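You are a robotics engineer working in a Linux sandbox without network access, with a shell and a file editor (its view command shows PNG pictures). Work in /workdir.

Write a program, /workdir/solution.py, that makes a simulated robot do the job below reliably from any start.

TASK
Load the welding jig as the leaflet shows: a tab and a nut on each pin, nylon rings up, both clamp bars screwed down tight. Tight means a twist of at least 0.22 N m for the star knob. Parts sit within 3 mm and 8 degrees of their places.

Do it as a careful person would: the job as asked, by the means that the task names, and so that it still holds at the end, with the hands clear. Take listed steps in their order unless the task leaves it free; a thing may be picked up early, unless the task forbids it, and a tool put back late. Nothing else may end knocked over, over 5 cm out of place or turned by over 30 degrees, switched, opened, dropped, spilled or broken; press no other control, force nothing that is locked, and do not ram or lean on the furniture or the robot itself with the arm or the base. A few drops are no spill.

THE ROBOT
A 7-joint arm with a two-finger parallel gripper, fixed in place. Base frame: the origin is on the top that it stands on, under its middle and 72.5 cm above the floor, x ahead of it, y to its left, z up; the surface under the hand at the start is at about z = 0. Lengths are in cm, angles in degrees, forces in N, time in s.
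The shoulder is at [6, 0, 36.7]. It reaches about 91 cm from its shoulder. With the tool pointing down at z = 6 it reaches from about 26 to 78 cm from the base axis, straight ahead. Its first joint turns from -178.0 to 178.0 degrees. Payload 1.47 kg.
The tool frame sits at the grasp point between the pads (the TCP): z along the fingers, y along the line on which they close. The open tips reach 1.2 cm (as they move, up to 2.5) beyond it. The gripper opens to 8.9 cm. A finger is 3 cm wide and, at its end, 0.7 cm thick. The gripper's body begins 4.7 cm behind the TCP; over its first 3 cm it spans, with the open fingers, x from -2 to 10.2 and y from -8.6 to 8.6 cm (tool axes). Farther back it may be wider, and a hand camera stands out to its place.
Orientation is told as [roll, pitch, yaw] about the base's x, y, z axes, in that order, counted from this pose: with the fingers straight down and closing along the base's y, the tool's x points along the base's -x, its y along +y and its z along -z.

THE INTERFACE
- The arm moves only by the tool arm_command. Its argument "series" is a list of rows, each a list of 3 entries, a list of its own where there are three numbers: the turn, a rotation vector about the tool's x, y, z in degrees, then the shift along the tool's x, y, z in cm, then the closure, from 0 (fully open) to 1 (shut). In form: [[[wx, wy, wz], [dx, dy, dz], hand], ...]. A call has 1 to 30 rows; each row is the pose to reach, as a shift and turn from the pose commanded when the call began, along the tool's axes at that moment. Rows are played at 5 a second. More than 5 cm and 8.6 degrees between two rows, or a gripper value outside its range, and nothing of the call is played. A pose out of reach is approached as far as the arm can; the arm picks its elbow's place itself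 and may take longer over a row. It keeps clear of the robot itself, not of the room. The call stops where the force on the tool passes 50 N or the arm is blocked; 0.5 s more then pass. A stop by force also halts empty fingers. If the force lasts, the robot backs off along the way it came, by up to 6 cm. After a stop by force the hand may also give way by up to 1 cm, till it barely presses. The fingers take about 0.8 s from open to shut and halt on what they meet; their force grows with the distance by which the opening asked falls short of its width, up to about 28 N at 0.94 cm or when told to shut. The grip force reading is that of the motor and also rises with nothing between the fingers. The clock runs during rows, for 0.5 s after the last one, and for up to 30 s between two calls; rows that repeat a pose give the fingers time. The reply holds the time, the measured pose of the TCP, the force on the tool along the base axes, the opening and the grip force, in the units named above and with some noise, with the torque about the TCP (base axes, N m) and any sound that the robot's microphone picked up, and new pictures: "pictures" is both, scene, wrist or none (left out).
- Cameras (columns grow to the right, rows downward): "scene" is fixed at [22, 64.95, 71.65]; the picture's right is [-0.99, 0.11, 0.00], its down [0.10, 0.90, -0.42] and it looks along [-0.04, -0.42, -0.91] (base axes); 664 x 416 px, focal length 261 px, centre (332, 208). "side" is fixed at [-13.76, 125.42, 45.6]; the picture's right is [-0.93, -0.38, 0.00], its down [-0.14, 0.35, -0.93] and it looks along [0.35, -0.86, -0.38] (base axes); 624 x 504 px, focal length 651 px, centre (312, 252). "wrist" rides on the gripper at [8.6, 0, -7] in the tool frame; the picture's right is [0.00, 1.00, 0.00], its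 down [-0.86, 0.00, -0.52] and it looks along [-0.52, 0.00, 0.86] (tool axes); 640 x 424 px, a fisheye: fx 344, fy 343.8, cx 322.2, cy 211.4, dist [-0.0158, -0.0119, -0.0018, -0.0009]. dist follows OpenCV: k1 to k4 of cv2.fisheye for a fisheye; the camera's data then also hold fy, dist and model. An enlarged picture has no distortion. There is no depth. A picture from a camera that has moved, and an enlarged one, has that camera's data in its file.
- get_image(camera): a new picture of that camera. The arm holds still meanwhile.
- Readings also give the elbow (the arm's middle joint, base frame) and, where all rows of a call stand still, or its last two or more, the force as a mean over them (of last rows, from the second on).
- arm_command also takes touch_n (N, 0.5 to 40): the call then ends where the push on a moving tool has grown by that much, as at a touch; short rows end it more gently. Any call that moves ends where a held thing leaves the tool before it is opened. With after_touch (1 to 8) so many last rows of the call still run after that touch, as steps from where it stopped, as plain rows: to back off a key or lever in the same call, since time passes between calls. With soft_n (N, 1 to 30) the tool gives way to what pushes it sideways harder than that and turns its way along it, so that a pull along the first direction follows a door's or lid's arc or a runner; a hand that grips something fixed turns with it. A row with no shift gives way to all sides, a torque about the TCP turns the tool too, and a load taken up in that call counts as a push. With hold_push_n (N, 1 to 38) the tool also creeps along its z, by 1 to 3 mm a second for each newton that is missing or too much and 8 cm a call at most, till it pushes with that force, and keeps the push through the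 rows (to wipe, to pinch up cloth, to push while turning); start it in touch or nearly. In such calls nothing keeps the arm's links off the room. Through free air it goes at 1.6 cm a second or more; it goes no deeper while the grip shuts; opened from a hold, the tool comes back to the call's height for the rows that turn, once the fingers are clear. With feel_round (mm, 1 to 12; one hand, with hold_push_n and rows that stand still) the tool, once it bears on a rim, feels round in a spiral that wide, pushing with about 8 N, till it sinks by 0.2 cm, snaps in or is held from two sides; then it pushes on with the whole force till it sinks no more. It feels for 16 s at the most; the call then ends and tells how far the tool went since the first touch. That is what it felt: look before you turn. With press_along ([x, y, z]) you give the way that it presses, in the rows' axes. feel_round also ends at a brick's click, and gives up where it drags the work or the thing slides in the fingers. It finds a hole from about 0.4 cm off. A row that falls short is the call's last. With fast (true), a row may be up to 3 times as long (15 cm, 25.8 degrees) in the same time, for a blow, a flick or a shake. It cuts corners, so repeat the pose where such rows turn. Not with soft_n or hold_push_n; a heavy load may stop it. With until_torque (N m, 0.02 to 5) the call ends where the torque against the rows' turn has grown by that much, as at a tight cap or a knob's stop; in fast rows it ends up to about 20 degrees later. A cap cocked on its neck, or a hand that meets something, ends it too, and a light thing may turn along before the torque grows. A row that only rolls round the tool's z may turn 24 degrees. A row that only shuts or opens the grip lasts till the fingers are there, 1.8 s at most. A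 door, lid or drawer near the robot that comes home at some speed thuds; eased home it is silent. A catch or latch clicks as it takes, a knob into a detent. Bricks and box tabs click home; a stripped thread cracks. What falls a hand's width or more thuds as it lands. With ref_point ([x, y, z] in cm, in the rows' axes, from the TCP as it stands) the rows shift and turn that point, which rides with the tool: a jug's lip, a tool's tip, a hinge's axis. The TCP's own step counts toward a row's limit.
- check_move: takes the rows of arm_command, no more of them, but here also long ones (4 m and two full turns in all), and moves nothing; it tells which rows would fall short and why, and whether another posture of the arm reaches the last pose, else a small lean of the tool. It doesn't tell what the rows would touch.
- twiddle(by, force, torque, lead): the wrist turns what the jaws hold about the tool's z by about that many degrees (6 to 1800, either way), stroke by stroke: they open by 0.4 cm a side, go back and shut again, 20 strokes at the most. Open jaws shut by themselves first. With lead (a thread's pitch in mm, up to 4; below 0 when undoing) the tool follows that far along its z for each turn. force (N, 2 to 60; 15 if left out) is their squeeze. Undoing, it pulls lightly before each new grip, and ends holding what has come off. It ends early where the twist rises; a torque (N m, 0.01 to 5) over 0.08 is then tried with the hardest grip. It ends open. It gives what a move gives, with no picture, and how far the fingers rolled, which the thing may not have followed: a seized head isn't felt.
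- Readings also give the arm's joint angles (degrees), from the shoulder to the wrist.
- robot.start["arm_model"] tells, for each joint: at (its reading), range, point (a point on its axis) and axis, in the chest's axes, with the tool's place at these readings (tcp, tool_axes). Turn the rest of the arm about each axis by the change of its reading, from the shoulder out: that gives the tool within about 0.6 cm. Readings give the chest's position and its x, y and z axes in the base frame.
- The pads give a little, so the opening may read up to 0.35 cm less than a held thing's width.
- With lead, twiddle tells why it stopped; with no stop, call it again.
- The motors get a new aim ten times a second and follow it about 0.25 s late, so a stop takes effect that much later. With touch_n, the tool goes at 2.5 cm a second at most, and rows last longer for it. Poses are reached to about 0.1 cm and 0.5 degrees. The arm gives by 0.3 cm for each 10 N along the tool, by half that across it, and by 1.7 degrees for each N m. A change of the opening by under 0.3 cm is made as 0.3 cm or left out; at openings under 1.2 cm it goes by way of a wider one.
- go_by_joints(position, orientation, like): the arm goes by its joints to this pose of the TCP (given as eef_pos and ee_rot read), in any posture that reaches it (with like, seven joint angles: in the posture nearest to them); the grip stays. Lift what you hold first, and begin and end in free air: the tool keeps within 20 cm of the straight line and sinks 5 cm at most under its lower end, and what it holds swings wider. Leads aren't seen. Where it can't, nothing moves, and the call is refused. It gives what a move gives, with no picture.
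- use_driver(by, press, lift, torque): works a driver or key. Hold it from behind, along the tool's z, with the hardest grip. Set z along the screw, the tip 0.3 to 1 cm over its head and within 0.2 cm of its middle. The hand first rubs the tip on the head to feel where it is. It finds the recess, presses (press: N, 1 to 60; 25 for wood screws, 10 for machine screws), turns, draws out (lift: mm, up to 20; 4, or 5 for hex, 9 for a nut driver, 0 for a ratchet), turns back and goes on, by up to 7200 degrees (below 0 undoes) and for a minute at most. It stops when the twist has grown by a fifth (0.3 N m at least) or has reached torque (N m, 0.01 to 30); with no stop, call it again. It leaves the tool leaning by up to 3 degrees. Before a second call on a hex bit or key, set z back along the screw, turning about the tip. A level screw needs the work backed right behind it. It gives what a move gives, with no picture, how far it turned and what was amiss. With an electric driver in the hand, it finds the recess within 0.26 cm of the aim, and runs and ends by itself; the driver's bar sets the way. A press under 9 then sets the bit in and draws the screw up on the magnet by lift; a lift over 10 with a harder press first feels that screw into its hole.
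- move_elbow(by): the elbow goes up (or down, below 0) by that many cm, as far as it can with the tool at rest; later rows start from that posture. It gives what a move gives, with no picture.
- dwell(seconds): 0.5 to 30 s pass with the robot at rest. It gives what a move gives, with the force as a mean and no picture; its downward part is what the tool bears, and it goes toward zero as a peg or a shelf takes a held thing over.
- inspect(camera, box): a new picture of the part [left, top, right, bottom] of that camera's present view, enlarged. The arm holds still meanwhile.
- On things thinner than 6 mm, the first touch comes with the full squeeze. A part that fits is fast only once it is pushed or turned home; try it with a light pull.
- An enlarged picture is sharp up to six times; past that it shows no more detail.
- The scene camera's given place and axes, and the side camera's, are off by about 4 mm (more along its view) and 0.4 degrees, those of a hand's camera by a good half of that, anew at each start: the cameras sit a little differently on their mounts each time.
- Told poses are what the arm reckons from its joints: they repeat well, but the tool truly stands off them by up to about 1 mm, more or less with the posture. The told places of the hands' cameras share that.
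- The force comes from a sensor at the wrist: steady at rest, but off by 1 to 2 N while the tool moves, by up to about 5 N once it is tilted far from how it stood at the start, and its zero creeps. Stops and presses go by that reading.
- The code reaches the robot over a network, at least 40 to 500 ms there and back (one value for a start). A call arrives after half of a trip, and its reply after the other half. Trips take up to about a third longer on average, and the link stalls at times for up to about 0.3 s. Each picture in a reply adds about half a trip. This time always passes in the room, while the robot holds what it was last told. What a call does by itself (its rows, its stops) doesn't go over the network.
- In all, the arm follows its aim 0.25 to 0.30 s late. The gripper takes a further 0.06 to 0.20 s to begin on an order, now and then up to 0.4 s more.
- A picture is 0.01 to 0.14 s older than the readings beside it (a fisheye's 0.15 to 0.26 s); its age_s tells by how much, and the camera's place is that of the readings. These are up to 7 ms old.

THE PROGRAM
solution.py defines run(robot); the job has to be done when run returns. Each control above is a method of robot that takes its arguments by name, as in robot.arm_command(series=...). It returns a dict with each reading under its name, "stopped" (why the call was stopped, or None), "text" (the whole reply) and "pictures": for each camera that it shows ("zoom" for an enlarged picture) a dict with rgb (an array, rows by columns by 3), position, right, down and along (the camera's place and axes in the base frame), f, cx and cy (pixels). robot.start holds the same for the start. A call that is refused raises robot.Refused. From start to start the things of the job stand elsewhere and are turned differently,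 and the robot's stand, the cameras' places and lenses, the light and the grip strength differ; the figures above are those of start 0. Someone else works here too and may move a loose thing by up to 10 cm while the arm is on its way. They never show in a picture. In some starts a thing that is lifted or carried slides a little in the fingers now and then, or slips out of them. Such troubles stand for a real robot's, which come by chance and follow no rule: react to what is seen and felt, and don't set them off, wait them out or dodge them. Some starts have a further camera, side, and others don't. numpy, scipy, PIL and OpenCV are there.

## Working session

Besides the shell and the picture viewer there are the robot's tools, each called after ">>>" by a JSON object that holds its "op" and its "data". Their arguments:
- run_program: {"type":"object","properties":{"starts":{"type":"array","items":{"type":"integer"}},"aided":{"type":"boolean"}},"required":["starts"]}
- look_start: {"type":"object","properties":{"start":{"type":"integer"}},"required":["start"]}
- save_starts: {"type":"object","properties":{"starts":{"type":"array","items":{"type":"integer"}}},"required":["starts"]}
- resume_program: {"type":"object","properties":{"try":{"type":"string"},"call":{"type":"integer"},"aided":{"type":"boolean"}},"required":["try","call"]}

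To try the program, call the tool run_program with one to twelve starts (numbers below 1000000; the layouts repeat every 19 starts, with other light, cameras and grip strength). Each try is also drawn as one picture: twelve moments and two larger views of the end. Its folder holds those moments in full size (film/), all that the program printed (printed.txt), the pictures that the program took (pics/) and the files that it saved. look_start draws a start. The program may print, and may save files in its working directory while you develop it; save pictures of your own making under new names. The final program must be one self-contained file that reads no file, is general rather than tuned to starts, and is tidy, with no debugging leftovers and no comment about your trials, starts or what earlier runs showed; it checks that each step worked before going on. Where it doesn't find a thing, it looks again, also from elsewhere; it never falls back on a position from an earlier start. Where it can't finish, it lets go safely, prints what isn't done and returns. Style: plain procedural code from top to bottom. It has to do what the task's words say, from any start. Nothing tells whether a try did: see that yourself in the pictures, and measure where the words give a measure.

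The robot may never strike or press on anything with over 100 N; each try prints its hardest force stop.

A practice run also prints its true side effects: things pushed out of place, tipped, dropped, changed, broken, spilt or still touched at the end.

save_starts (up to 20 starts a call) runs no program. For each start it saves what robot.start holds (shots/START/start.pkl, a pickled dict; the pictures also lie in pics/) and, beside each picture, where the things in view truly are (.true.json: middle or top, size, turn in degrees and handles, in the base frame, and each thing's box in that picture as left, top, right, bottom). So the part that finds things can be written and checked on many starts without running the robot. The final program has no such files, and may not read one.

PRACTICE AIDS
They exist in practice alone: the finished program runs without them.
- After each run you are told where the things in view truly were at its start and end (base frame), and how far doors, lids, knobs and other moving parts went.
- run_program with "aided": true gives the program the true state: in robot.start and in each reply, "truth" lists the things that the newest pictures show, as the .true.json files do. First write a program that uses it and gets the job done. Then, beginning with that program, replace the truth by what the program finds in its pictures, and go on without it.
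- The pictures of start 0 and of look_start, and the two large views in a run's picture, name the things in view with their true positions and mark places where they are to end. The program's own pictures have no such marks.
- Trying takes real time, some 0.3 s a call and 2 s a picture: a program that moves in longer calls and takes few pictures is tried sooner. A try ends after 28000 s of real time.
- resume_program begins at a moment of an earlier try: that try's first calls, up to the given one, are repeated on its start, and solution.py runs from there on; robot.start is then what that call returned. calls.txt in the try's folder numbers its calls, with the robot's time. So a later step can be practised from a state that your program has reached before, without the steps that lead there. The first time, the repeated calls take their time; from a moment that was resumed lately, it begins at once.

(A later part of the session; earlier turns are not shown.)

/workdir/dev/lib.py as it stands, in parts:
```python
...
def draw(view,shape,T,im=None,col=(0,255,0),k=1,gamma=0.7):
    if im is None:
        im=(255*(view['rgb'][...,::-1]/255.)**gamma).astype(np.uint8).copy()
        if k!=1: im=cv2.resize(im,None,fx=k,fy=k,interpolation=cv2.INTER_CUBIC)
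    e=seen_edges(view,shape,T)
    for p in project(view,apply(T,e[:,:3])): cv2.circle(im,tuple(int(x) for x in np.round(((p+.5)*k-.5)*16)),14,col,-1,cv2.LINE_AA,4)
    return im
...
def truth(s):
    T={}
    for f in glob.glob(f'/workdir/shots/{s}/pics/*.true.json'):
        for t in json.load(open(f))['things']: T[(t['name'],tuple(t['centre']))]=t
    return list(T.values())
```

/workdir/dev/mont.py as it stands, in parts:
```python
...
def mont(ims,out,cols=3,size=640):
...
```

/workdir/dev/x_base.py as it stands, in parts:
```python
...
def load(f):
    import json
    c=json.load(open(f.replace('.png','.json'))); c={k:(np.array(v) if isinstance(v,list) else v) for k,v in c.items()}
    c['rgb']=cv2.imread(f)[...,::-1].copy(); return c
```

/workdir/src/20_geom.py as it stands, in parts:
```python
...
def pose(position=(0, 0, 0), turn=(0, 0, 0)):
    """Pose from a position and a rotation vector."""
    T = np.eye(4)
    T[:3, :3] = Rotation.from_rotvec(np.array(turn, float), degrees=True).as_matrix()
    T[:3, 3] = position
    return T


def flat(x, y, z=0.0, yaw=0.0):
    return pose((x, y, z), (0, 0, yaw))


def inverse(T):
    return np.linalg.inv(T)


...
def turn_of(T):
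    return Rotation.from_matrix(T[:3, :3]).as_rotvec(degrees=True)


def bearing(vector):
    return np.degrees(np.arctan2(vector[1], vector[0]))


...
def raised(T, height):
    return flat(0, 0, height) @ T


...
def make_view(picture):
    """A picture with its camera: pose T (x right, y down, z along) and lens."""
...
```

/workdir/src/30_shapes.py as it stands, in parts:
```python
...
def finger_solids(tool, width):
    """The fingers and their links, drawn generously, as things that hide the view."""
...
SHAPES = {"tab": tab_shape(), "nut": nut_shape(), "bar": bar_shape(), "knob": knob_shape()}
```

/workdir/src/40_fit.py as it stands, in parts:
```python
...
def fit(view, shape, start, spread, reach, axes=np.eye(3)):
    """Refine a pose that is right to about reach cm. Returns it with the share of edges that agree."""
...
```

```bash
cd /workdir && cat src/40_fit.py src/50_find.py
```

```text
# ---------------------------------------------------------------- fitting shapes to pictures

def seen_edges(view, shape, T):
    """The edge points (with tangents, in the shape's frame) that the view should show."""
    eye = apply(inverse(T), view["T"][:3, 3])
    edges = [shape["edges"]]
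    for x, y, radius, bottom, top in shape["rods"]:
        toward = eye[:2] - (x, y)
        spread = np.degrees(np.arccos(min(1.0, radius / (norm(toward) + 1e-9))))
        for side in (-spread, spread):
            foot = (x, y) + radius * heading(bearing(toward) + side)[:2]
            edges.append(line((*foot, bottom), (*foot, top), 0.2))
    edges = np.vstack(edges)
    edges = edges[~hidden(edges[:, :3], eye, shape["solids"])]
    points = apply(T, edges[:, :3])
    return edges[in_picture(view, project(view, points)) & ~hidden(points, view["T"][:3, 3], view["blocks"])]


def outline_in(view, edges, T):
    """Pixel positions and pixel normals of edge points."""
    pixels = project(view, apply(T, edges[:, :3]))
    along = unit(project(view, apply(T, edges[:, :3] + 0.01 * edges[:, 3:])) - pixels)
    return pixels, np.column_stack([-along[:, 1], along[:, 0]])


def edge_field(view, blur=0.0):
    """Per pixel, how clear an edge is there (0 to 1), as a vector at twice the angle of its normal."""
    if "gradient" not in view:
        image = cv2.GaussianBlur(np.sqrt(view["rgb"].astype(np.float32) + 6), (0, 0), 1.2)
        gx, gy = cv2.Sobel(image, -1, 1, 0) / 8, cv2.Sobel(image, -1, 0, 1) / 8
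        view["gradient"] = np.dstack([(gx * gx - gy * gy).sum(2), 2 * (gx * gy).sum(2)])
        power = (gx * gx + gy * gy).sum(2)
        view["field"] = view["gradient"] / (power + max(6 * np.median(power), 0.003))[..., None]
    return cv2.GaussianBlur(view["field"], (0, 0), blur) if blur else view["field"]


def doubled(normals):
    return np.stack([normals[..., 0] ** 2 - normals[..., 1] ** 2, 2 * normals[..., 0] * normals[..., 1]], -1)


def match_edges(view, shape, T, reach):
    """For each visible edge point: the picture's edge within reach pixels across it, and how clear it is."""
    edges = seen_edges(view, shape, T)
    if len(edges) < 8:
        return edges[:0], np.zeros((0, 2)), np.zeros((0, 2)), np.zeros(0)
    pixels, normals = outline_in(view, edges, T)
    steps = np.arange(-np.ceil(reach) - 1, np.ceil(reach) + 2)
    across = pixels[:, None] + steps[:, None] * normals[:, None]
    clear = (sample(edge_field(view), across) * doubled(normals)[:, None]).sum(2)
    power = np.sqrt((sample(view["gradient"], across) * doubled(normals)[:, None]).sum(2).clip(0))
    peak = (power[:, 1:-1] >= power[:, :-2]) & (power[:, 1:-1] > power[:, 2:])
    worth = peak * clear[:, 1:-1] * power[:, 1:-1] ** 0.3 * np.exp(-(steps[1:-1] / reach) ** 2)
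    row, best = np.arange(len(edges)), worth.argmax(1) + 1
    before, at, after = power[row, best - 1], power[row, best], power[row, best + 1]
    offset = steps[best] + np.clip(0.5 * (before - after) / (before - 2 * at + after - 1e-9), -0.5, 0.5)
    return edges, pixels + offset[:, None] * normals, normals, clear[row, best].clip(0) * (worth.max(1) > 0)


def solve(misses, weights, values, spread, scale):
    """Robust least squares of misses(values), with values held near zero by their spread."""
    free = np.flatnonzero(spread)
    base = misses(values)
    slope = np.column_stack([(misses(values + 1e-3 * np.eye(len(values))[i]) - base) / 1e-3 for i in free])
    stiffness = 1 / np.asarray(spread, float)[free] ** 2
    step = np.zeros(len(free))
    for _ in range(5):
        trust = weights / (1 + ((base + slope @ step) / scale) ** 2) ** 2 / 4
        step = np.linalg.solve(slope.T @ (trust[:, None] * slope) + np.diag(stiffness),
                               -slope.T @ (trust * base) - stiffness * values[free])
    values = values.copy()
    values[free] += step
    return values


def nudged(T, values, axes):
    """The pose shifted along and turned about the given axes, at its own origin."""
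    result = pose(turn=axes @ values[3:]) @ T
    result[:3, 3] = T[:3, 3] + axes @ values[:3]
    return result


def fit(view, shape, start, spread, reach, axes=np.eye(3)):
    """Refine a pose that is right to about reach cm. Returns it with the share of edges that agree."""
    scale = pixels_per_cm(view, start[:3, 3])
    values = np.zeros(6)
    for share in (1, 0.7, 0.5, 0.35, 0.25, 0.15, 0.1):
        pixels = max(3.0, share * reach * scale)
        edges, found, normals, clear = match_edges(view, shape, nudged(start, values, axes), pixels)
        if not len(edges):
            return start, 0.0

        def misses(v):
            return ((project(view, apply(nudged(start, v, axes), edges[:, :3])) - found) * normals).sum(1)

        values = solve(misses, clear, values, spread, 0.7 * pixels)
    close = np.exp(-(misses(values) / max(1.5, 0.05 * scale)) ** 2)
    return nudged(start, values, axes), float((clear * close).sum() / max(len(edges), 40))


def search(view, shape, starts, shifts, blur, keep=3):
    """The best few of the poses that come from shifting each start by each shift (blur in cm)."""
    field = edge_field(view, max(1.0, blur * pixels_per_cm(view, starts[0][:3, 3])))
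    ranked = []
    for T in starts:
        edges = seen_edges(view, shape, T)
        if len(edges) < 8:
            continue
        edges = edges[::-(-len(edges) // 150)]
        normals = outline_in(view, edges, T)[1]
        pixels = project(view, apply(T, edges[:, :3]) + shifts[:, None])
        score = ((sample(field, pixels) * doubled(normals)).sum(2) * in_picture(view, pixels)).mean(1)
        ranked.append((score.max(), pose(shifts[score.argmax()]) @ T))
    return [T for _, T in sorted(ranked, key=lambda entry: -entry[0])[:keep]]


def grid(first, second, extent, step):
    """Shifts on a square grid spanned by two directions."""
    ticks = np.arange(-round(extent / step), round(extent / step) + 1) * step
    return (ticks[:, None, None] * np.asarray(first) + ticks[:, None] * np.asarray(second)).reshape(-1, 3)


# ---------------------------------------------------------------- finding things

def plan_view(view, centre, extent, cell, z):
    """The picture redrawn from above on the level z: colours, where they are valid, and the points."""
    ticks = np.arange(-extent, extent + cell / 2, cell)
    points = np.stack(np.broadcast_arrays(centre[0] + ticks, centre[1] + ticks[:, None], z), -1)
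    pixels = project(view, points)
    ahead = (points - view["T"][:3, 3]) @ view["T"][:3, 2] > 0
    valid = in_picture(view, pixels) & ahead
    valid[valid] = ~hidden(points[valid], view["T"][:3, 3], view["blocks"])
    return sample(view["rgb"].astype(np.float32), pixels) + 4, valid, points


def spot_jig(view):
    """Rough pose of the jig from its four copper pads on a grey plate, and how clear that pattern is."""
    cell = 0.5
    colour, valid, points = plan_view(view, (25, 0), 70, cell, PAD_TOP)
    warmth = cv2.blur((colour[..., 0] - colour[..., 2]) / colour.sum(2), (3, 3))
    on_pad, between = np.where(valid, warmth, -1), np.where(valid, warmth, 1)
    best = (-1, None)
    for yaw in range(0, 180, 3):
        def shifted(image, x, y):
            return np.roll(image, -np.round(apply(flat(0, 0, 0, yaw), (x, y, 0))[1::-1] / cell).astype(int), (0, 1))

        pads = [np.maximum(shifted(on_pad, x, -1.5), shifted(on_pad, x, 1.5)) for x in PINS]
        middles = sum(shifted(on_pad, x, y) for x in PINS for y in (-2, 2)) / 8
        gaps = [shifted(between, x, 0) for x in (-15.5, -8.5, -1, 1, 8.5, 15.5)]
        score = 0.7 * np.min(pads, 0) + 0.3 * middles - np.max(gaps, 0)
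        if score.max() > best[0]:
            best = (score.max(), flat(*points.reshape(-1, 3)[score.argmax(), :2], 0, yaw))
    return best
```

```bash
cd /workdir && cat src/60_arm.py src/70_move.py; cat dev/lib.py dev/x_exp.py dev/mont.py
```

```text
# ---------------------------------------------------------------- reach and clearance

def arm_pose(model, joints):
    """Tool pose at these joint angles, with a point on each joint's axis and the axes."""
    turns = Rotation.from_rotvec(model["axis"] * (joints - model["at"])[:, None], degrees=True).as_matrix()
    T, points, axes = np.eye(4), [], []
    for turn, point, axis in zip(turns, model["point"], model["axis"]):
        points.append(T[:3, :3] @ point + T[:3, 3])
        axes.append(T[:3, :3] @ axis)
        step = np.eye(4)
        step[:3, :3], step[:3, 3] = turn, point - turn @ point
        T = T @ step
    return T @ model["tool"], np.array(points), np.array(axes)


def read_arm_model(start):
    told, chest = start["arm_model"], np.array(start["chest position"])
    tool = pose(np.array(told["tcp"]) + chest)
    tool[:3, :3] = Rotation.from_matrix(np.array(told["tool_axes"]).T).as_matrix()
    return {"at": np.array(told["at"]), "range": np.array(told["range"]), "tool": tool,
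            "point": np.array(told["point"]) + chest, "axis": unit(np.array(told["axis"]))}


def twist_of(tool):
    """Where the camera points, counted from straight away from the first joint."""
    wrist = apply(tool, (0, 0, -WRIST_LENGTH))
    return wrap(bearing(tool[:3, 1]) + 90 - bearing(wrist - SHOULDER))


def posture(job, tool):
    """Joint angles with the elbow straight up that reach the pose with some reserve, or None."""
    model = job["model"]
    joints = np.array([bearing(apply(tool, (0, 0, -WRIST_LENGTH)) - SHOULDER), 25, 0, 120, 0, 35, -twist_of(tool)])
    used = [0, 1, 3, 4, 5, 6]
    for _ in range(30):
        now, points, axes = arm_pose(model, joints)
        miss = np.r_[tool[:3, 3] - now[:3, 3], 20 * np.radians(turn_of(tool @ inverse(now)))]
        if norm(miss) < 0.15:
            inside = (joints > model["range"][:, 0] + JOINT_RESERVE) & (joints < model["range"][:, 1] - JOINT_RESERVE)
            return joints if inside.all() else None
        slope = np.hstack([np.cross(axes, now[:3, 3] - points), 20 * axes])[used].T
        step = np.degrees(np.linalg.solve(slope.T @ slope + 2 * np.eye(6), slope.T @ miss))
        joints[used] += step * min(1, 25 / np.abs(step).max())
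    return None


def box_points(xs, ys, zs, step):
    ticks = [np.linspace(low, high, int(np.ceil(abs(high - low) / step)) + 1) for low, high in (xs, ys, zs)]
    return np.stack(np.meshgrid(*ticks), -1).reshape(-1, 3)


@functools.lru_cache(maxsize=64)
def hand_points(width):
    """Points that fill the fingers, the gripper and its camera, in the tool frame."""
    tip, inner = finger_reach(width), width / 2
    finger = np.vstack([box_points((-1.5, 1.5), (inner, inner + 0.7), (tip - 2.2, tip), 0.75),
                        box_points((-1.2, 1.2), (inner + 1.35, inner + 1.35), (tip - 3.7, tip - 1.3), 0.8),
                        box_points((-1.6, 1.6), (inner, inner + 1.9), (tip - 5.2, tip - 3.8), 1.6),
                        box_points((-1, 1), (inner + 3, max(6.3, inner + 4.2)), (tip - 7.5, tip - 5.8), 2)])
    return np.vstack([finger, finger * (1, -1, 1), box_points((-2.2, 2.2), (-6, 6), (-8, -4.7), 3),
                      box_points((-3.8, 3.8), (-5.5, 5.5), (-17, -11), 4), box_points((-5.6, -5.6), (-2, 2), (-13, -8), 3),
                      box_points((7.4, 10.6), (-2.2, 2.2), (-11, -6.3), 2.4), box_points((-4, 4), (-4, 4), (-29, -21), 4)])


def obstacle(planes, margin):
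    return {"planes": planes, "margin": margin}


def robot_body():
    """The robot's own foot, slab, column and mast."""
    return [obstacle(solid(polygon(13.5, 12), 0, 7), 0.5), obstacle(solid(rectangle(-14.5, 14, -14, 21), 7, 10), 0.9),
            obstacle(solid(polygon(7, 12, 6, 0), 10, 44), 2.0), obstacle(solid(polygon(6, 8, -8, 15), 10, 130), 2.0)]


def clearance(points, obstacles):
    """Least distance of the points from the obstacles, beyond the margin that each needs."""
    least = np.inf
    middle = points.mean(0)
    radius = norm(points - middle).max()
    for thing in obstacles:
        planes = thing["planes"]
        if (planes[:, :3] @ middle - planes[:, 3]).max() - radius - thing["margin"] < least:
            least = min(least, (points @ planes[:, :3].T - planes[:, 3]).max(1).min() - thing["margin"])
    return least


def surroundings(job, without=None):
    """Everything that the hand has to keep clear of."""
    things = job["fixed"] + [obstacle(np.array([(0, 0, 1.0, 0)]), 0.05)]
    if job["jig"] is not None:
        things = things + [obstacle(moved_solid(job["jig"], planes), 0.05) for planes in JIG["solids"]]
    for part in job["parts"]:
        if part is not without and part is not job["held"]:
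            margin = 0.05 if part["placed"] else 0.25
            things = things + [obstacle(moved_solid(part["T"], planes), margin) for planes in SHAPES[part["kind"]]["solids"]]
    return things


def room_at(job, tool, widths, obstacles):
    """Clearance of the hand and the forearm at this pose; far below zero where the arm can't get there."""
    room = min(clearance(apply(tool, hand_points(round(width, 1))), obstacles) for width in widths)
    if room < 0:
        return room
    joints = posture(job, tool)
    if joints is None:
        return -10.0
    points = arm_pose(job["model"], joints)[1]
    forearm = np.linspace(points[3], points[5], 8)
    return min(room, clearance(forearm, obstacles) - FOREARM_RADIUS)


# ---------------------------------------------------------------- moving the arm

def take_reading(job, reply, planned=None):
    """Note a reply. The commanded pose is the planned one, or where the tool is if it fell short of that."""
    tool = pose(reply["eef_pos"])
    tool[:3, :3] = Rotation.from_euler("xyz", reply["ee_rot"], degrees=True).as_matrix() @ TOOL_DOWN
    job.update(reply=reply, tool=tool, width=reply["width"], commanded=tool)
    if planned is not None and not reply["stopped"] and is_near(planned, tool, 0.35, 1.5):
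        job["commanded"] = between(planned, tool, 0.25)
    return reply


def is_near(first, second, distance, angle):
    return norm(first[:3, 3] - second[:3, 3]) <= distance and norm(turn_of(inverse(first) @ second)) <= angle


def between(first, second, share):
    step = inverse(first) @ second
    return first @ pose(share * step[:3, 3], share * turn_of(step))


def stepped(start, waypoints, stride):
    """Poses through the waypoints, at most a stride and 8 degrees apart."""
    poses = []
    for goal in waypoints:
        step = inverse(start) @ goal
        count = int(max(1, np.ceil(norm(step[:3, 3]) / stride), np.ceil(norm(turn_of(step)) / 8)))
        poses += [between(start, goal, (i + 1) / count) for i in range(count)]
        start = goal
    return poses


def rows_for(start, poses, opening):
    steps = [inverse(start) @ T for T in poses]
    closure = float(np.clip(1 - opening / FULL_OPENING, 0, 1))
    return [[turn_of(step).tolist(), step[:3, 3].tolist(), closure] for step in steps]


def follow(job, waypoints, stride=4.5, **options):
    """Move through the waypoints. True if the tool got to the last one without a stop."""
    poses = stepped(job["commanded"], waypoints, stride)
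    if "touch_n" not in options:
        poses.append(poses[-1])
    while poses:
        start = job["commanded"]
        count = next((i for i, T in enumerate(poses[:30]) if not is_near(start, T, np.inf, 160)), min(30, len(poses)))
        reply = job["robot"].arm_command(series=rows_for(start, poses[:count], job["opening"]), **options)
        take_reading(job, reply, poses[count - 1])
        if reply["stopped"] or not is_near(poses[count - 1], job["tool"], 0.8, 3):
            return False
        poses = poses[count:] and stepped(job["commanded"], poses[count:], stride + 0.3)
    return True


def set_opening(job, opening):
    """Open or shut the fingers with the arm at rest."""
    job["opening"] = opening
    here = job["commanded"]
    take_reading(job, job["robot"].arm_command(series=rows_for(here, [here] * 3, opening)), here)


def in_reach(job, waypoints):
    """Ask the robot whether it can follow the waypoints from where it is."""
    poses = waypoints[:-1][::-(-len(waypoints) // 28)] + waypoints[-1:]
    try:
        reply = job["robot"].check_move(series=rows_for(job["commanded"], poses, job["opening"]))
    except job["robot"].Refused:
        return False
    return "fall short" not in reply["text"]


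def route(start, goal, height, bow):
    """Up to the height, across (straight, or bowed round the first joint) and down to the goal."""
    def described(tool):
        azimuth = bearing(tool[:3, 1]) + 90
        outward = bearing(apply(tool, (0, 0, -WRIST_LENGTH)) - SHOULDER)
        slant = turn_of(inverse(hand_pose((0, 0, 0), azimuth)) @ tool)
        return np.r_[tool[:2, 3], bearing(tool[:3, 3] - SHOULDER), norm((tool[:3, 3] - SHOULDER)[:2]),
                     outward + twist_of(tool), max(height, tool[2, 3]), slant]

    first, last = described(start), described(goal)
    count = int(np.ceil(max(norm(last[:2] - first[:2]) / 3.5, abs(last[4] - first[4]) / 7.5, norm(last[6:] - first[6:]) / 7.5, 1)))
    across = []
    for now in np.linspace(first, last, count + 1):
        xy = (1 - bow) * now[:2] + bow * (SHOULDER + now[3] * heading(now[2]))[:2]
        across.append(hand_pose((*xy, now[5]), now[4]) @ pose(turn=now[6:]))
    return stepped(start, across[:1], 3)[:-1], across, stepped(across[-1], [goal], 3)


def route_room(job, up, across, down, obstacles):
    points = hand_points(round(max(job["width"], job["opening"]), 1))
    if job["held"] is not None:
        points = np.vstack([points, apply(job["grip"], SHAPES[job["held"]["kind"]]["edges"][::4, :3])])
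    rooms = [clearance(apply(T, points), obstacles) for T in up + down + across[:1] + across[-1:]]
    return min(rooms + [clearance(apply(T, points), obstacles) - TRAVEL_MARGIN for T in across[1:-1]])


def travel(job, goal):
    """Take the lowest clear route to the goal. True if the tool got there."""
    obstacles = surroundings(job)
    start = job["commanded"]
    if is_near(start, goal, 1.0, 8):
        return follow(job, [goal])
    lowest = min(start[2, 3], goal[2, 3])
    for attempt in range(2):
        for height in [lowest] + [h for h in (7, 9, 11, 13, 16, 20, 26, 34) if h > lowest]:
            for bow in (0, 1, -0.7):
                up, across, down = route(job["commanded"], goal, height, bow)
                if route_room(job, up, across, down, obstacles) >= 0 and in_reach(job, up + across + down):
                    return follow(job, up + across + down, 4.5 if job["held"] is None else 3.6)
        if attempt or not straighten_arm(job):
            break
    return False


def straighten_arm(job):
    """Bring the elbow back to its plain posture, high above everything."""
    return False


def photograph(job, point=None, radius=None):
    """A picture from the hand camera; given a point and a radius, that part enlarged."""
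    robot = job["robot"]
    if point is None:
        picture = robot.get_image(camera="wrist")["pictures"]["wrist"]
    else:
        lens = dict(job["lens"], T=job["tool"] @ job["mount"])
        height, width = lens["rgb"].shape[:2]
        half = int(np.clip(radius * pixels_per_cm(lens, point), 50, height / 2))
        x, y = np.clip(project(lens, point), half, (width - half, height - half)).astype(int).tolist()
        picture = robot.inspect(camera="wrist", box=[x - half, y - half, x + half, y + half])["pictures"]["zoom"]
    view = make_view(picture)
    view["T"] = view["told"] @ job["mount error"]
    view["blocks"] = finger_solids(job["tool"], job["width"])
    return view


def look_at(job, target, distance, lowest=0.0, azimuths=None):
    """Put the camera at this distance from the target, looking at it as steeply as reach and room allow."""
    obstacles = surroundings(job)
    outward = bearing(target - SHOULDER)
    for slant in (10, 22, 34, -8, 46, -20, 56):
        for azimuth in azimuths or [outward + twist for twist in (0, 35, -35, 70, -70, 110, -110, 150, -150)]:
            tool = hand_pose((0, 0, 0), azimuth, CAMERA_SLANT + slant - 20)
            sight = tool[:3, :3] @ job["mount"][:3, :3] @ unit(np.array([0, -0.15, 1]))
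            tool[:3, 3] = target - distance * sight - apply(tool, job["mount"][:3, 3])
            tool[2, 3] = max(tool[2, 3], lowest)
            if room_at(job, tool, [job["opening"]], obstacles) > TRAVEL_MARGIN and travel(job, tool):
                return True
    return False


import glob,json,pickle,os,time
for _f in sorted(glob.glob('/workdir/src/*.py')): exec(compile(open(_f).read(),_f,'exec'))
import sys; sys.path.insert(0,'/workdir/dev')
from mont import mont
np.set_printoptions(precision=2,suppress=True,linewidth=160)
def loadv(f):
    c=json.load(open(f.replace('.png','.json'))); c['rgb']=cv2.imread(f)[...,::-1].copy(); return make_view(c)
def draw(view,shape,T,im=None,col=(0,255,0),k=1,gamma=0.7):
    if im is None:
        im=(255*(view['rgb'][...,::-1]/255.)**gamma).astype(np.uint8).copy()
        if k!=1: im=cv2.resize(im,None,fx=k,fy=k,interpolation=cv2.INTER_CUBIC)
    e=seen_edges(view,shape,T)
    for p in project(view,apply(T,e[:,:3])): cv2.circle(im,tuple(int(x) for x in np.round(((p+.5)*k-.5)*16)),14,col,-1,cv2.LINE_AA,4)
    return im
def tool_of(view):
    c=np.eye(4); c[:3,:3]=Rotation.from_matrix(np.array([[0,1,0],[-.8565,0,-.5162],[-.5162,0,.8565]]).T).as_matrix(); c[:3,3]=(8.57,0,-7.04)
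    return view['told']@inverse(c)
def truth(s):
    T={}
    for f in glob.glob(f'/workdir/shots/{s}/pics/*.true.json'):
        for t in json.load(open(f))['things']: T[(t['name'],tuple(t['centre']))]=t
    return list(T.values())
S={}
def log(*a):
    with open('log.txt','a') as f: print(*a,file=f)
def note(r):
    T=np.eye(4); T[:3,:3]=Rotation.from_euler('xyz',r['ee_rot'],degrees=True).as_matrix()@np.diag([-1.,1,-1]); T[:3,3]=r['eef_pos']
    S['r']=r; S['T']=T; return r
def extra(r):
    known=('clock','eef_pos','ee_rot','ft_force','torque','width','gripper_force','joint angles','elbow','chest','joints allow')
    return [l for l in r['text'].split('\n') if not l.startswith(known)]
def show(tag,r):
    log(tag,r['eef_pos'],r['ee_rot'],'F',r['ft_force'],'M',r['torque'],'w',r['width'],r['gripper_force'],'t',r['clock'],r['stopped'] or '',extra(r) or '')
def mv(robot,T,w,step=4.5,hold=1,tag=None,**kw):
    D=inverse(S['T'])@T; d=D[:3,3]; a=turn_of(D)
    n=int(max(1,np.ceil(norm(d)/step),np.ceil(norm(a)/8)))
    rows=[[list(a*k/n),list(d*k/n),1-w/8.92] for k in range(1,n+1)]
    rows+=[rows[-1]]*hold
    r=note(robot.arm_command(series=rows,**kw))
    if tag or r['stopped']: show(tag,r)
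    return r
def shot(robot,box,name):
    r=robot.inspect(camera='wrist',box=box)
    import pickle
    pickle.dump((r['pictures']['zoom'],S['T'],S['r']['width']),open(name+'.pkl','wb'))
def tr(robot,name):
    for t in robot.get_image(camera='side')['truth']:
        if name in t['name']: log('   ',t['name'],t['centre'],t['yaw'],t['tilt'],t['foot_top_z'])
import sys,cv2,numpy as np
def mont(ims,out,cols=3,size=640):
    L=[]
    for im in ims:
        name=''
        if isinstance(im,str): name=im.split('/')[-1]; im=cv2.imread(im)
        k=size/max(im.shape[:2]); im=cv2.resize(im,None,fx=k,fy=k,interpolation=cv2.INTER_AREA if k<1 else cv2.INTER_CUBIC)
        cv2.putText(im,name,(5,15),0,.5,(0,255,255),1); L.append(im)
    h=max(i.shape[0] for i in L)
    L=[np.pad(i,((0,h-i.shape[0]),(0,size-i.shape[1]),(0,0))) for i in L]
    while len(L)%cols: L.append(L[0]*0)
    cv2.imwrite(out,np.vstack([np.hstack(L[i:i+cols]) for i in range(0,len(L),cols)]))
if __name__=='__main__':
    mont(sys.argv[4:],sys.argv[1],int(sys.argv[2]),int(sys.argv[3]))
```

View /workdir/start0/pics/000_scene.png

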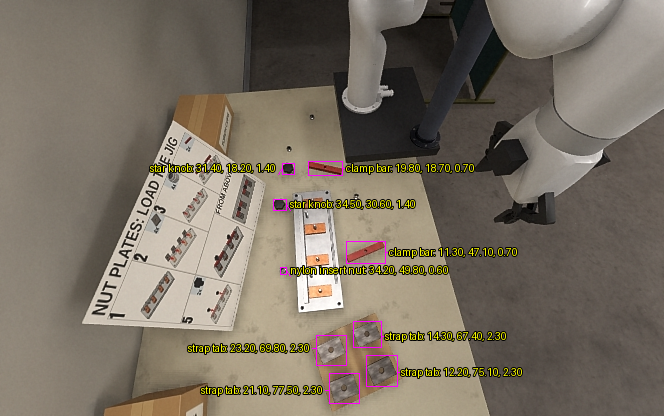

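View /workdir/start0/pics/000_wrist.png

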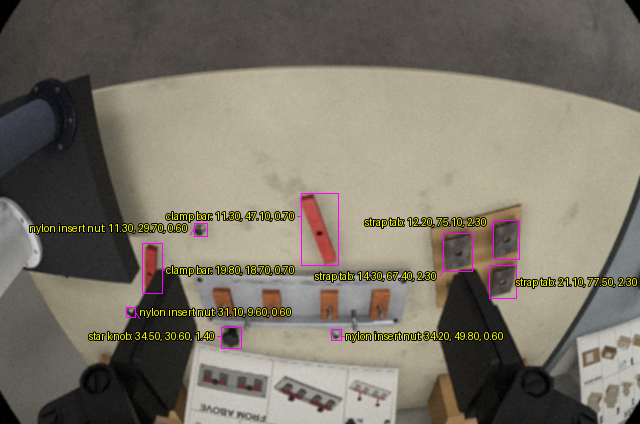

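```bash
cd /workdir && cat solution.py | tail -40; ls runs/007_start0 runs/008_start0 runs/007_start0/pics | head -80; python3 -c "
exec(open('dev/lib.py').read())
for t in truth(0): print({k:v for k,v in t.items() if k not in ('box',)})
"
```

```text
def show(tag,r):
    log(tag,r['eef_pos'],r['ee_rot'],'F',r['ft_force'],'M',r['torque'],'w',r['width'],r['gripper_force'],'t',r['clock'],r['stopped'] or '',extra(r) or '')
def mv(robot,T,w,step=4.5,hold=1,tag=None,**kw):
    D=inverse(S['T'])@T; d=D[:3,3]; a=turn_of(D)
    n=int(max(1,np.ceil(norm(d)/step),np.ceil(norm(a)/8)))
    rows=[[list(a*k/n),list(d*k/n),1-w/8.92] for k in range(1,n+1)]
    rows+=[rows[-1]]*hold
    r=note(robot.arm_command(series=rows,**kw))
    if tag or r['stopped']: show(tag,r)
    return r
def shot(robot,box,name):
    r=robot.inspect(camera='wrist',box=box)
    import pickle
    pickle.dump((r['pictures']['zoom'],S['T'],S['r']['width']),open(name+'.pkl','wb'))
def tr(robot,name):
    for t in robot.get_image(camera='side')['truth']:
        if name in t['name']: log('   ',t['name'],t['centre'],t['yaw'],t['tilt'],t['foot_top_z'])
def run(robot):
    note(robot.dwell(seconds=0.5))
    J=flat(24.55,44,0,-89.95)
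    def at(x,y,z,az=-90): return J@hand_pose((x,y,z),az)
    def pick(x,y,z,az,w,wg,name):
        mv(robot,hand_pose((*S['T'][:2,3],14),bearing(S['T'][:3,0])),w)
        mv(robot,hand_pose((x,y,14),az),w)
        mv(robot,hand_pose((x,y,z+4),az),w); shot(robot,[222,140,422,340],name+'_pre'); tr(robot,'knob')
        mv(robot,hand_pose((x,y,z),az),w,step=0.5,touch_n=5,tag=name+' down')
        mv(robot,hand_pose((x,y,z),az),wg,hold=2,tag=name+' shut')
        mv(robot,hand_pose((x,y,12),az),wg,step=2,tag=name+' up')
    def put(x,y,ztop,z,az,wg,w,name,box):
        mv(robot,at(x,y,12,az),wg)
        mv(robot,at(x,y,ztop,az),wg,hold=2,tag=name+' over'); shot(robot,box,name+'_held');  shot(robot,[150,60,500,410],name+'_wide')
        mv(robot,at(x,y,z-0.3,az),wg,step=0.08,hold=0,touch_n=4,tag=name+' in')
        show('  dwell',note(robot.dwell(seconds=0.5)))
    pick(37.9,37.6,3.6,177,5,0,'knob1')
    put(-8.5,2.05,5.9+3.6+0.6,5.9+3.6-1.0,-90,0,None,'knob1',[237,190,407,360]); tr(robot,'knob')
    for i in range(6):
        r=note(robot.twiddle(by=720,force=15,torque=0.3,lead=1.25)); show('twiddle',r); log(r['joint angles']); tr(robot,'knob')
        if r['stopped']: break
    log(r['text'])
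    mv(robot,raised(S['T'],6),6,step=2); shot(robot,[150,60,500,410],'end')
runs/007_start0:
bar1_after.pkl
bar1_held.pkl
bar1_pre.pkl
bar1_wide.pkl
calls.txt
end.pkl
film
film.png
knob1_held.pkl
knob1_pre.pkl
knob1_wide.pkl
log.txt
nut1_after.pkl
nut1_held.pkl
nut1_pre.pkl
nut1_wide.pkl
pics
printed.txt
solution.py
tab1_after.pkl
tab1_held.pkl
tab1_pre.pkl
tab1_wide.pkl
tab2_after.pkl
tab2_held.pkl
tab2_pre.pkl
tab2_wide.pkl

runs/007_start0/pics:
000_scene.json
000_scene.png
000_side.json
000_side.png
000_wrist.json
000_wrist.png
047_zoom.json
047_zoom.png
054_zoom.json
054_zoom.png
055_zoom.json
055_zoom.png
061_zoom.json
061_zoom.png
066_zoom.json
066_zoom.png
074_zoom.json
074_zoom.png
075_zoom.json
075_zoom.png
081_zoom.json
081_zoom.png
082_side.json
082_side.png
087_zoom.json
087_zoom.png
095_zoom.json
095_zoom.png
096_zoom.json
096_zoom.png
102_zoom.json
102_zoom.png
103_side.json
103_side.png
108_zoom.json
108_zoom.png
115_zoom.json
115_zoom.png
116_zoom.json
116_zoom.png
122_zoom.json
122_zoom.png
123_side.json
123_side.png
128_zoom.json
128_zoom.png
135_zoom.json
135_zoom.png
136_zoom.json
136_zoom.png
{'name': 'strap tab', 'centre': [12.2, 75.1, 2.3], 'size': [5.8, 4.0, 0.6], 'yaw': 17.0, 'tilt': 0, 'foot_top_z': [2.0, 2.6]}
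{'name': 'nylon insert nut', 'centre': [22.5, -3.3, 0.6], 'size': [1.9, 1.6, 1.2], 'yaw': -80.0, 'tilt': 0, 'foot_top_z': [0.0, 1.2]}
{'name': 'strap tab', 'centre': [21.1, 77.5, 2.3], 'size': [5.8, 4.0, 0.6], 'yaw': 12.0, 'tilt': 0, 'foot_top_z': [2.0, 2.6]}
{'name': 'nylon insert nut', 'centre': [31.1, 9.6, 0.6], 'size': [1.9, 1.6, 1.2], 'yaw': 166.0, 'tilt': 0, 'foot_top_z': [0.0, 1.2]}
{'name': 'strap tab', 'centre': [14.3, 67.4, 2.3], 'size': [5.8, 4.0, 0.6], 'yaw': 14.0, 'tilt': 0, 'foot_top_z': [2.0, 2.6]}
{'name': 'nylon insert nut', 'centre': [34.2, 49.8, 0.6], 'size': [1.9, 1.6, 1.2], 'yaw': 24.0, 'tilt': 0, 'foot_top_z': [0.0, 1.2]}
{'name': 'strap tab', 'centre': [23.2, 69.8, 2.3], 'size': [5.8, 4.0, 0.6], 'yaw': 18.0, 'tilt': 0, 'foot_top_z': [2.0, 2.6]}
{'name': 'nylon insert nut', 'centre': [11.3, 29.7, 0.6], 'size': [1.9, 1.6, 1.2], 'yaw': -108.0, 'tilt': 0, 'foot_top_z': [0.0, 1.2]}
{'name': 'clamp bar', 'centre': [11.3, 47.1, 0.7], 'size': [11.0, 1.8, 1.4], 'yaw': -163.0, 'tilt': 0, 'foot_top_z': [0.0, 1.4]}
{'name': 'clamp bar', 'centre': [19.8, 18.7, 0.7], 'size': [11.0, 1.8, 1.4], 'yaw': 160.0, 'tilt': 0, 'foot_top_z': [0.0, 1.4]}
{'name': 'star knob', 'centre': [31.4, 18.2, 1.4], 'size': [3.6, 3.6, 2.7], 'yaw': 40.0, 'tilt': 0, 'foot_top_z': [0.0, 2.7]}
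{'name': 'star knob', 'centre': [34.5, 30.6, 1.4], 'size': [3.6, 3.6, 2.7], 'yaw': -124.0, 'tilt': 0, 'foot_top_z': [0.0, 2.7]}
```

```bash
cd /workdir && cat > tmp/t1.py <<'E'
exec(open('dev/lib.py').read())
ims=[]
for n in ['007_start0/tab1_pre','007_start0/tab1_held','007_start0/tab1_wide','007_start0/nut1_pre','007_start0/nut1_held','007_start0/nut1_after','007_start0/bar1_pre','007_start0/bar1_held','007_start0/bar1_after','008_start0/knob1_pre','008_start0/knob1_held','008_start0/end']:
    p,T,w=pickle.load(open('runs/'+n+'.pkl','rb'))
    ims.append((255*(p['rgb'][...,::-1]/255.)**0.7).astype(np.uint8)); print(n,T[:3,3],w,p['f'])
mont(ims,'tmp/m.png',3,560)
E
python3 tmp/t1.py
```

```text
007_start0/tab1_pre [14.3  67.44  7.99] 5.47 1012.3
007_start0/tab1_held [24.59 56.5   7.42] 4.0 852.7
007_start0/tab1_wide [24.59 56.5   7.42] 4.0 488.3
007_start0/nut1_pre [11.24 29.75  6.64] 3.17 1012.3
007_start0/nut1_held [24.51 56.44  8.05] 1.63 1862.8
007_start0/nut1_after [24.59 56.44 10.96] 2.56 1034.3
007_start0/bar1_pre [11.29 47.05  6.67] 3.36 1012.3
007_start0/bar1_held [26.57 52.4   9.08] 1.79 590.5
007_start0/bar1_after [26.63 52.46 10.97] 2.75 1034.3
008_start0/knob1_pre [37.91 37.5   7.64] 4.96 1012.3
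008_start0/knob1_held [26.62 52.49 10.13] 3.55 1179.0
008_start0/end [26.72 52.5  14.5 ] 6.02 488.3
```

View /workdir/tmp/m.png

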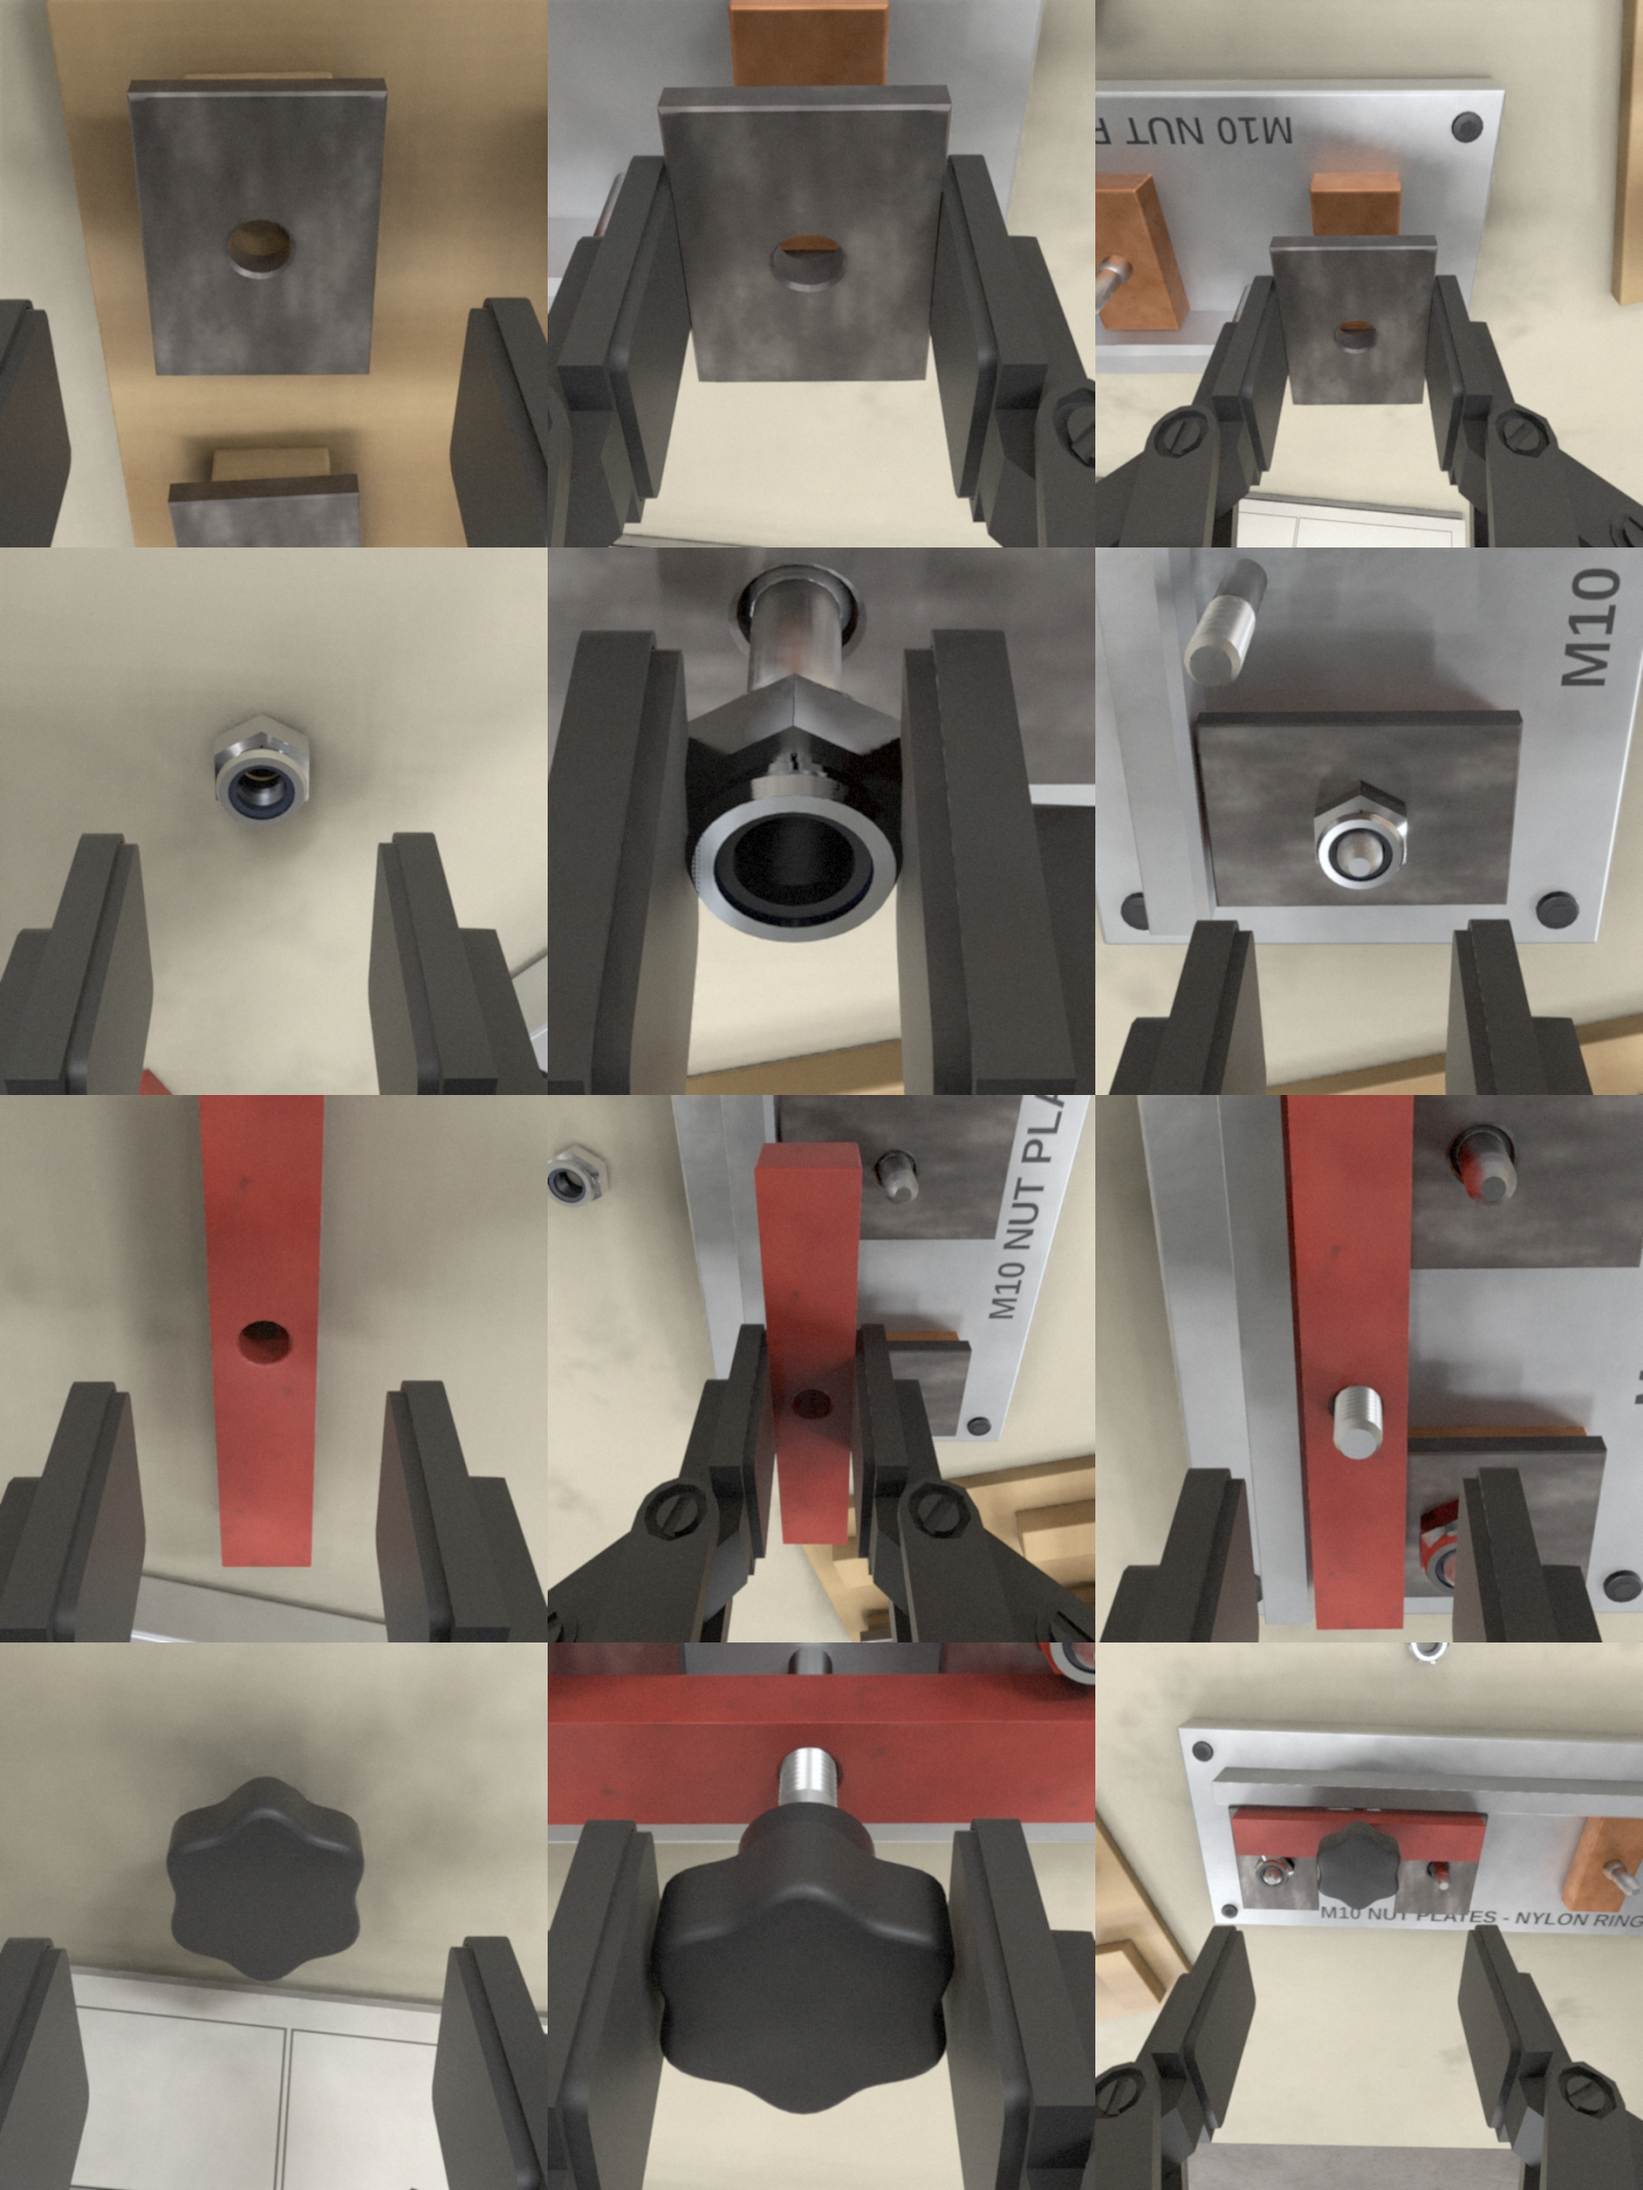

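```bash
cd /workdir && cat > tmp/t2.py <<'E'
exec(open('dev/lib.py').read())
ERR=pose((0.22,0.01,0.2),(0.04,-0.13,0.24))
def lv(n):
    p,T,w=pickle.load(open('runs/'+n+'.pkl','rb')); v=make_view(p); v['T']=v['told']@ERR; v['blocks']=finger_solids(T,w); return v,T,w
ims=[]
for n,kind,T0 in [('007_start0/tab1','tab',flat(14.3,67.4,2.3,14)),('007_start0/nut1','nut',flat(11.3,29.7,.6,-108)),('007_start0/bar1','bar',flat(11.3,47.1,.7,-163)),('008_start0/knob1','knob',flat(37.9,37.6,1.35,177))]:
    v,T,w=lv(n+'_pre'); sh=SHAPES[kind]
    t=time.time()
    P,q=fit(v,sh,T0,[.5,.5,0,0,0,10],0.3); print(n,P[:3,3],bearing(P[:3,0]),q,time.time()-t)
    ims.append(draw(v,sh,P))
    G=inverse(raised(T,-4))@P
    v,T,w=lv(n+'_held')
    P,q=fit(v,sh,T@G,[.3,.1,.1,1,3,1],0.2,T[:3,:3]); G2=inverse(T)@P; print('  held',G[:3,3],G2[:3,3],turn_of(G2@inverse(G)),q)
    ims.append(draw(v,sh,P))
mont(ims,'tmp/m.png',3,640)
E
python3 tmp/t2.py
```

```text
007_start0/tab1 [14.49 67.43  2.3 ] 14.250568279385593 0.7603879093159565 0.06617140769958496
  held [-0.18 -0.06  1.69] [-0.   -0.04  1.63] [-0.03  0.56 -0.29] 0.8434459750297092
007_start0/nut1 [11.35 29.65  0.6 ] -100.23499241673507 0.622870963523606 0.04496908187866211
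  held [-0.14  0.01  2.04] [-0.04 -0.03  2.03] [ 0.03 -0.64  1.55] 0.6410682538557757
007_start0/bar1 [11.39 47.05  0.7 ] -162.9632911793438 0.9080544825730197 0.04889678955078125
  held [-0.1  -0.02  1.97] [ 0.11 -0.11  1.95] [-0.49  0.65 -0.  ] 0.8031413605480558
008_start0/knob1 [37.96 37.53  1.35] 176.73938587401452 0.7396351535557348 0.042550086975097656
  held [-0.04  0.04  2.29] [-0.24 -0.06  2.3 ] [-0.12 -0.22  0.02] 0.7074090044226529
```

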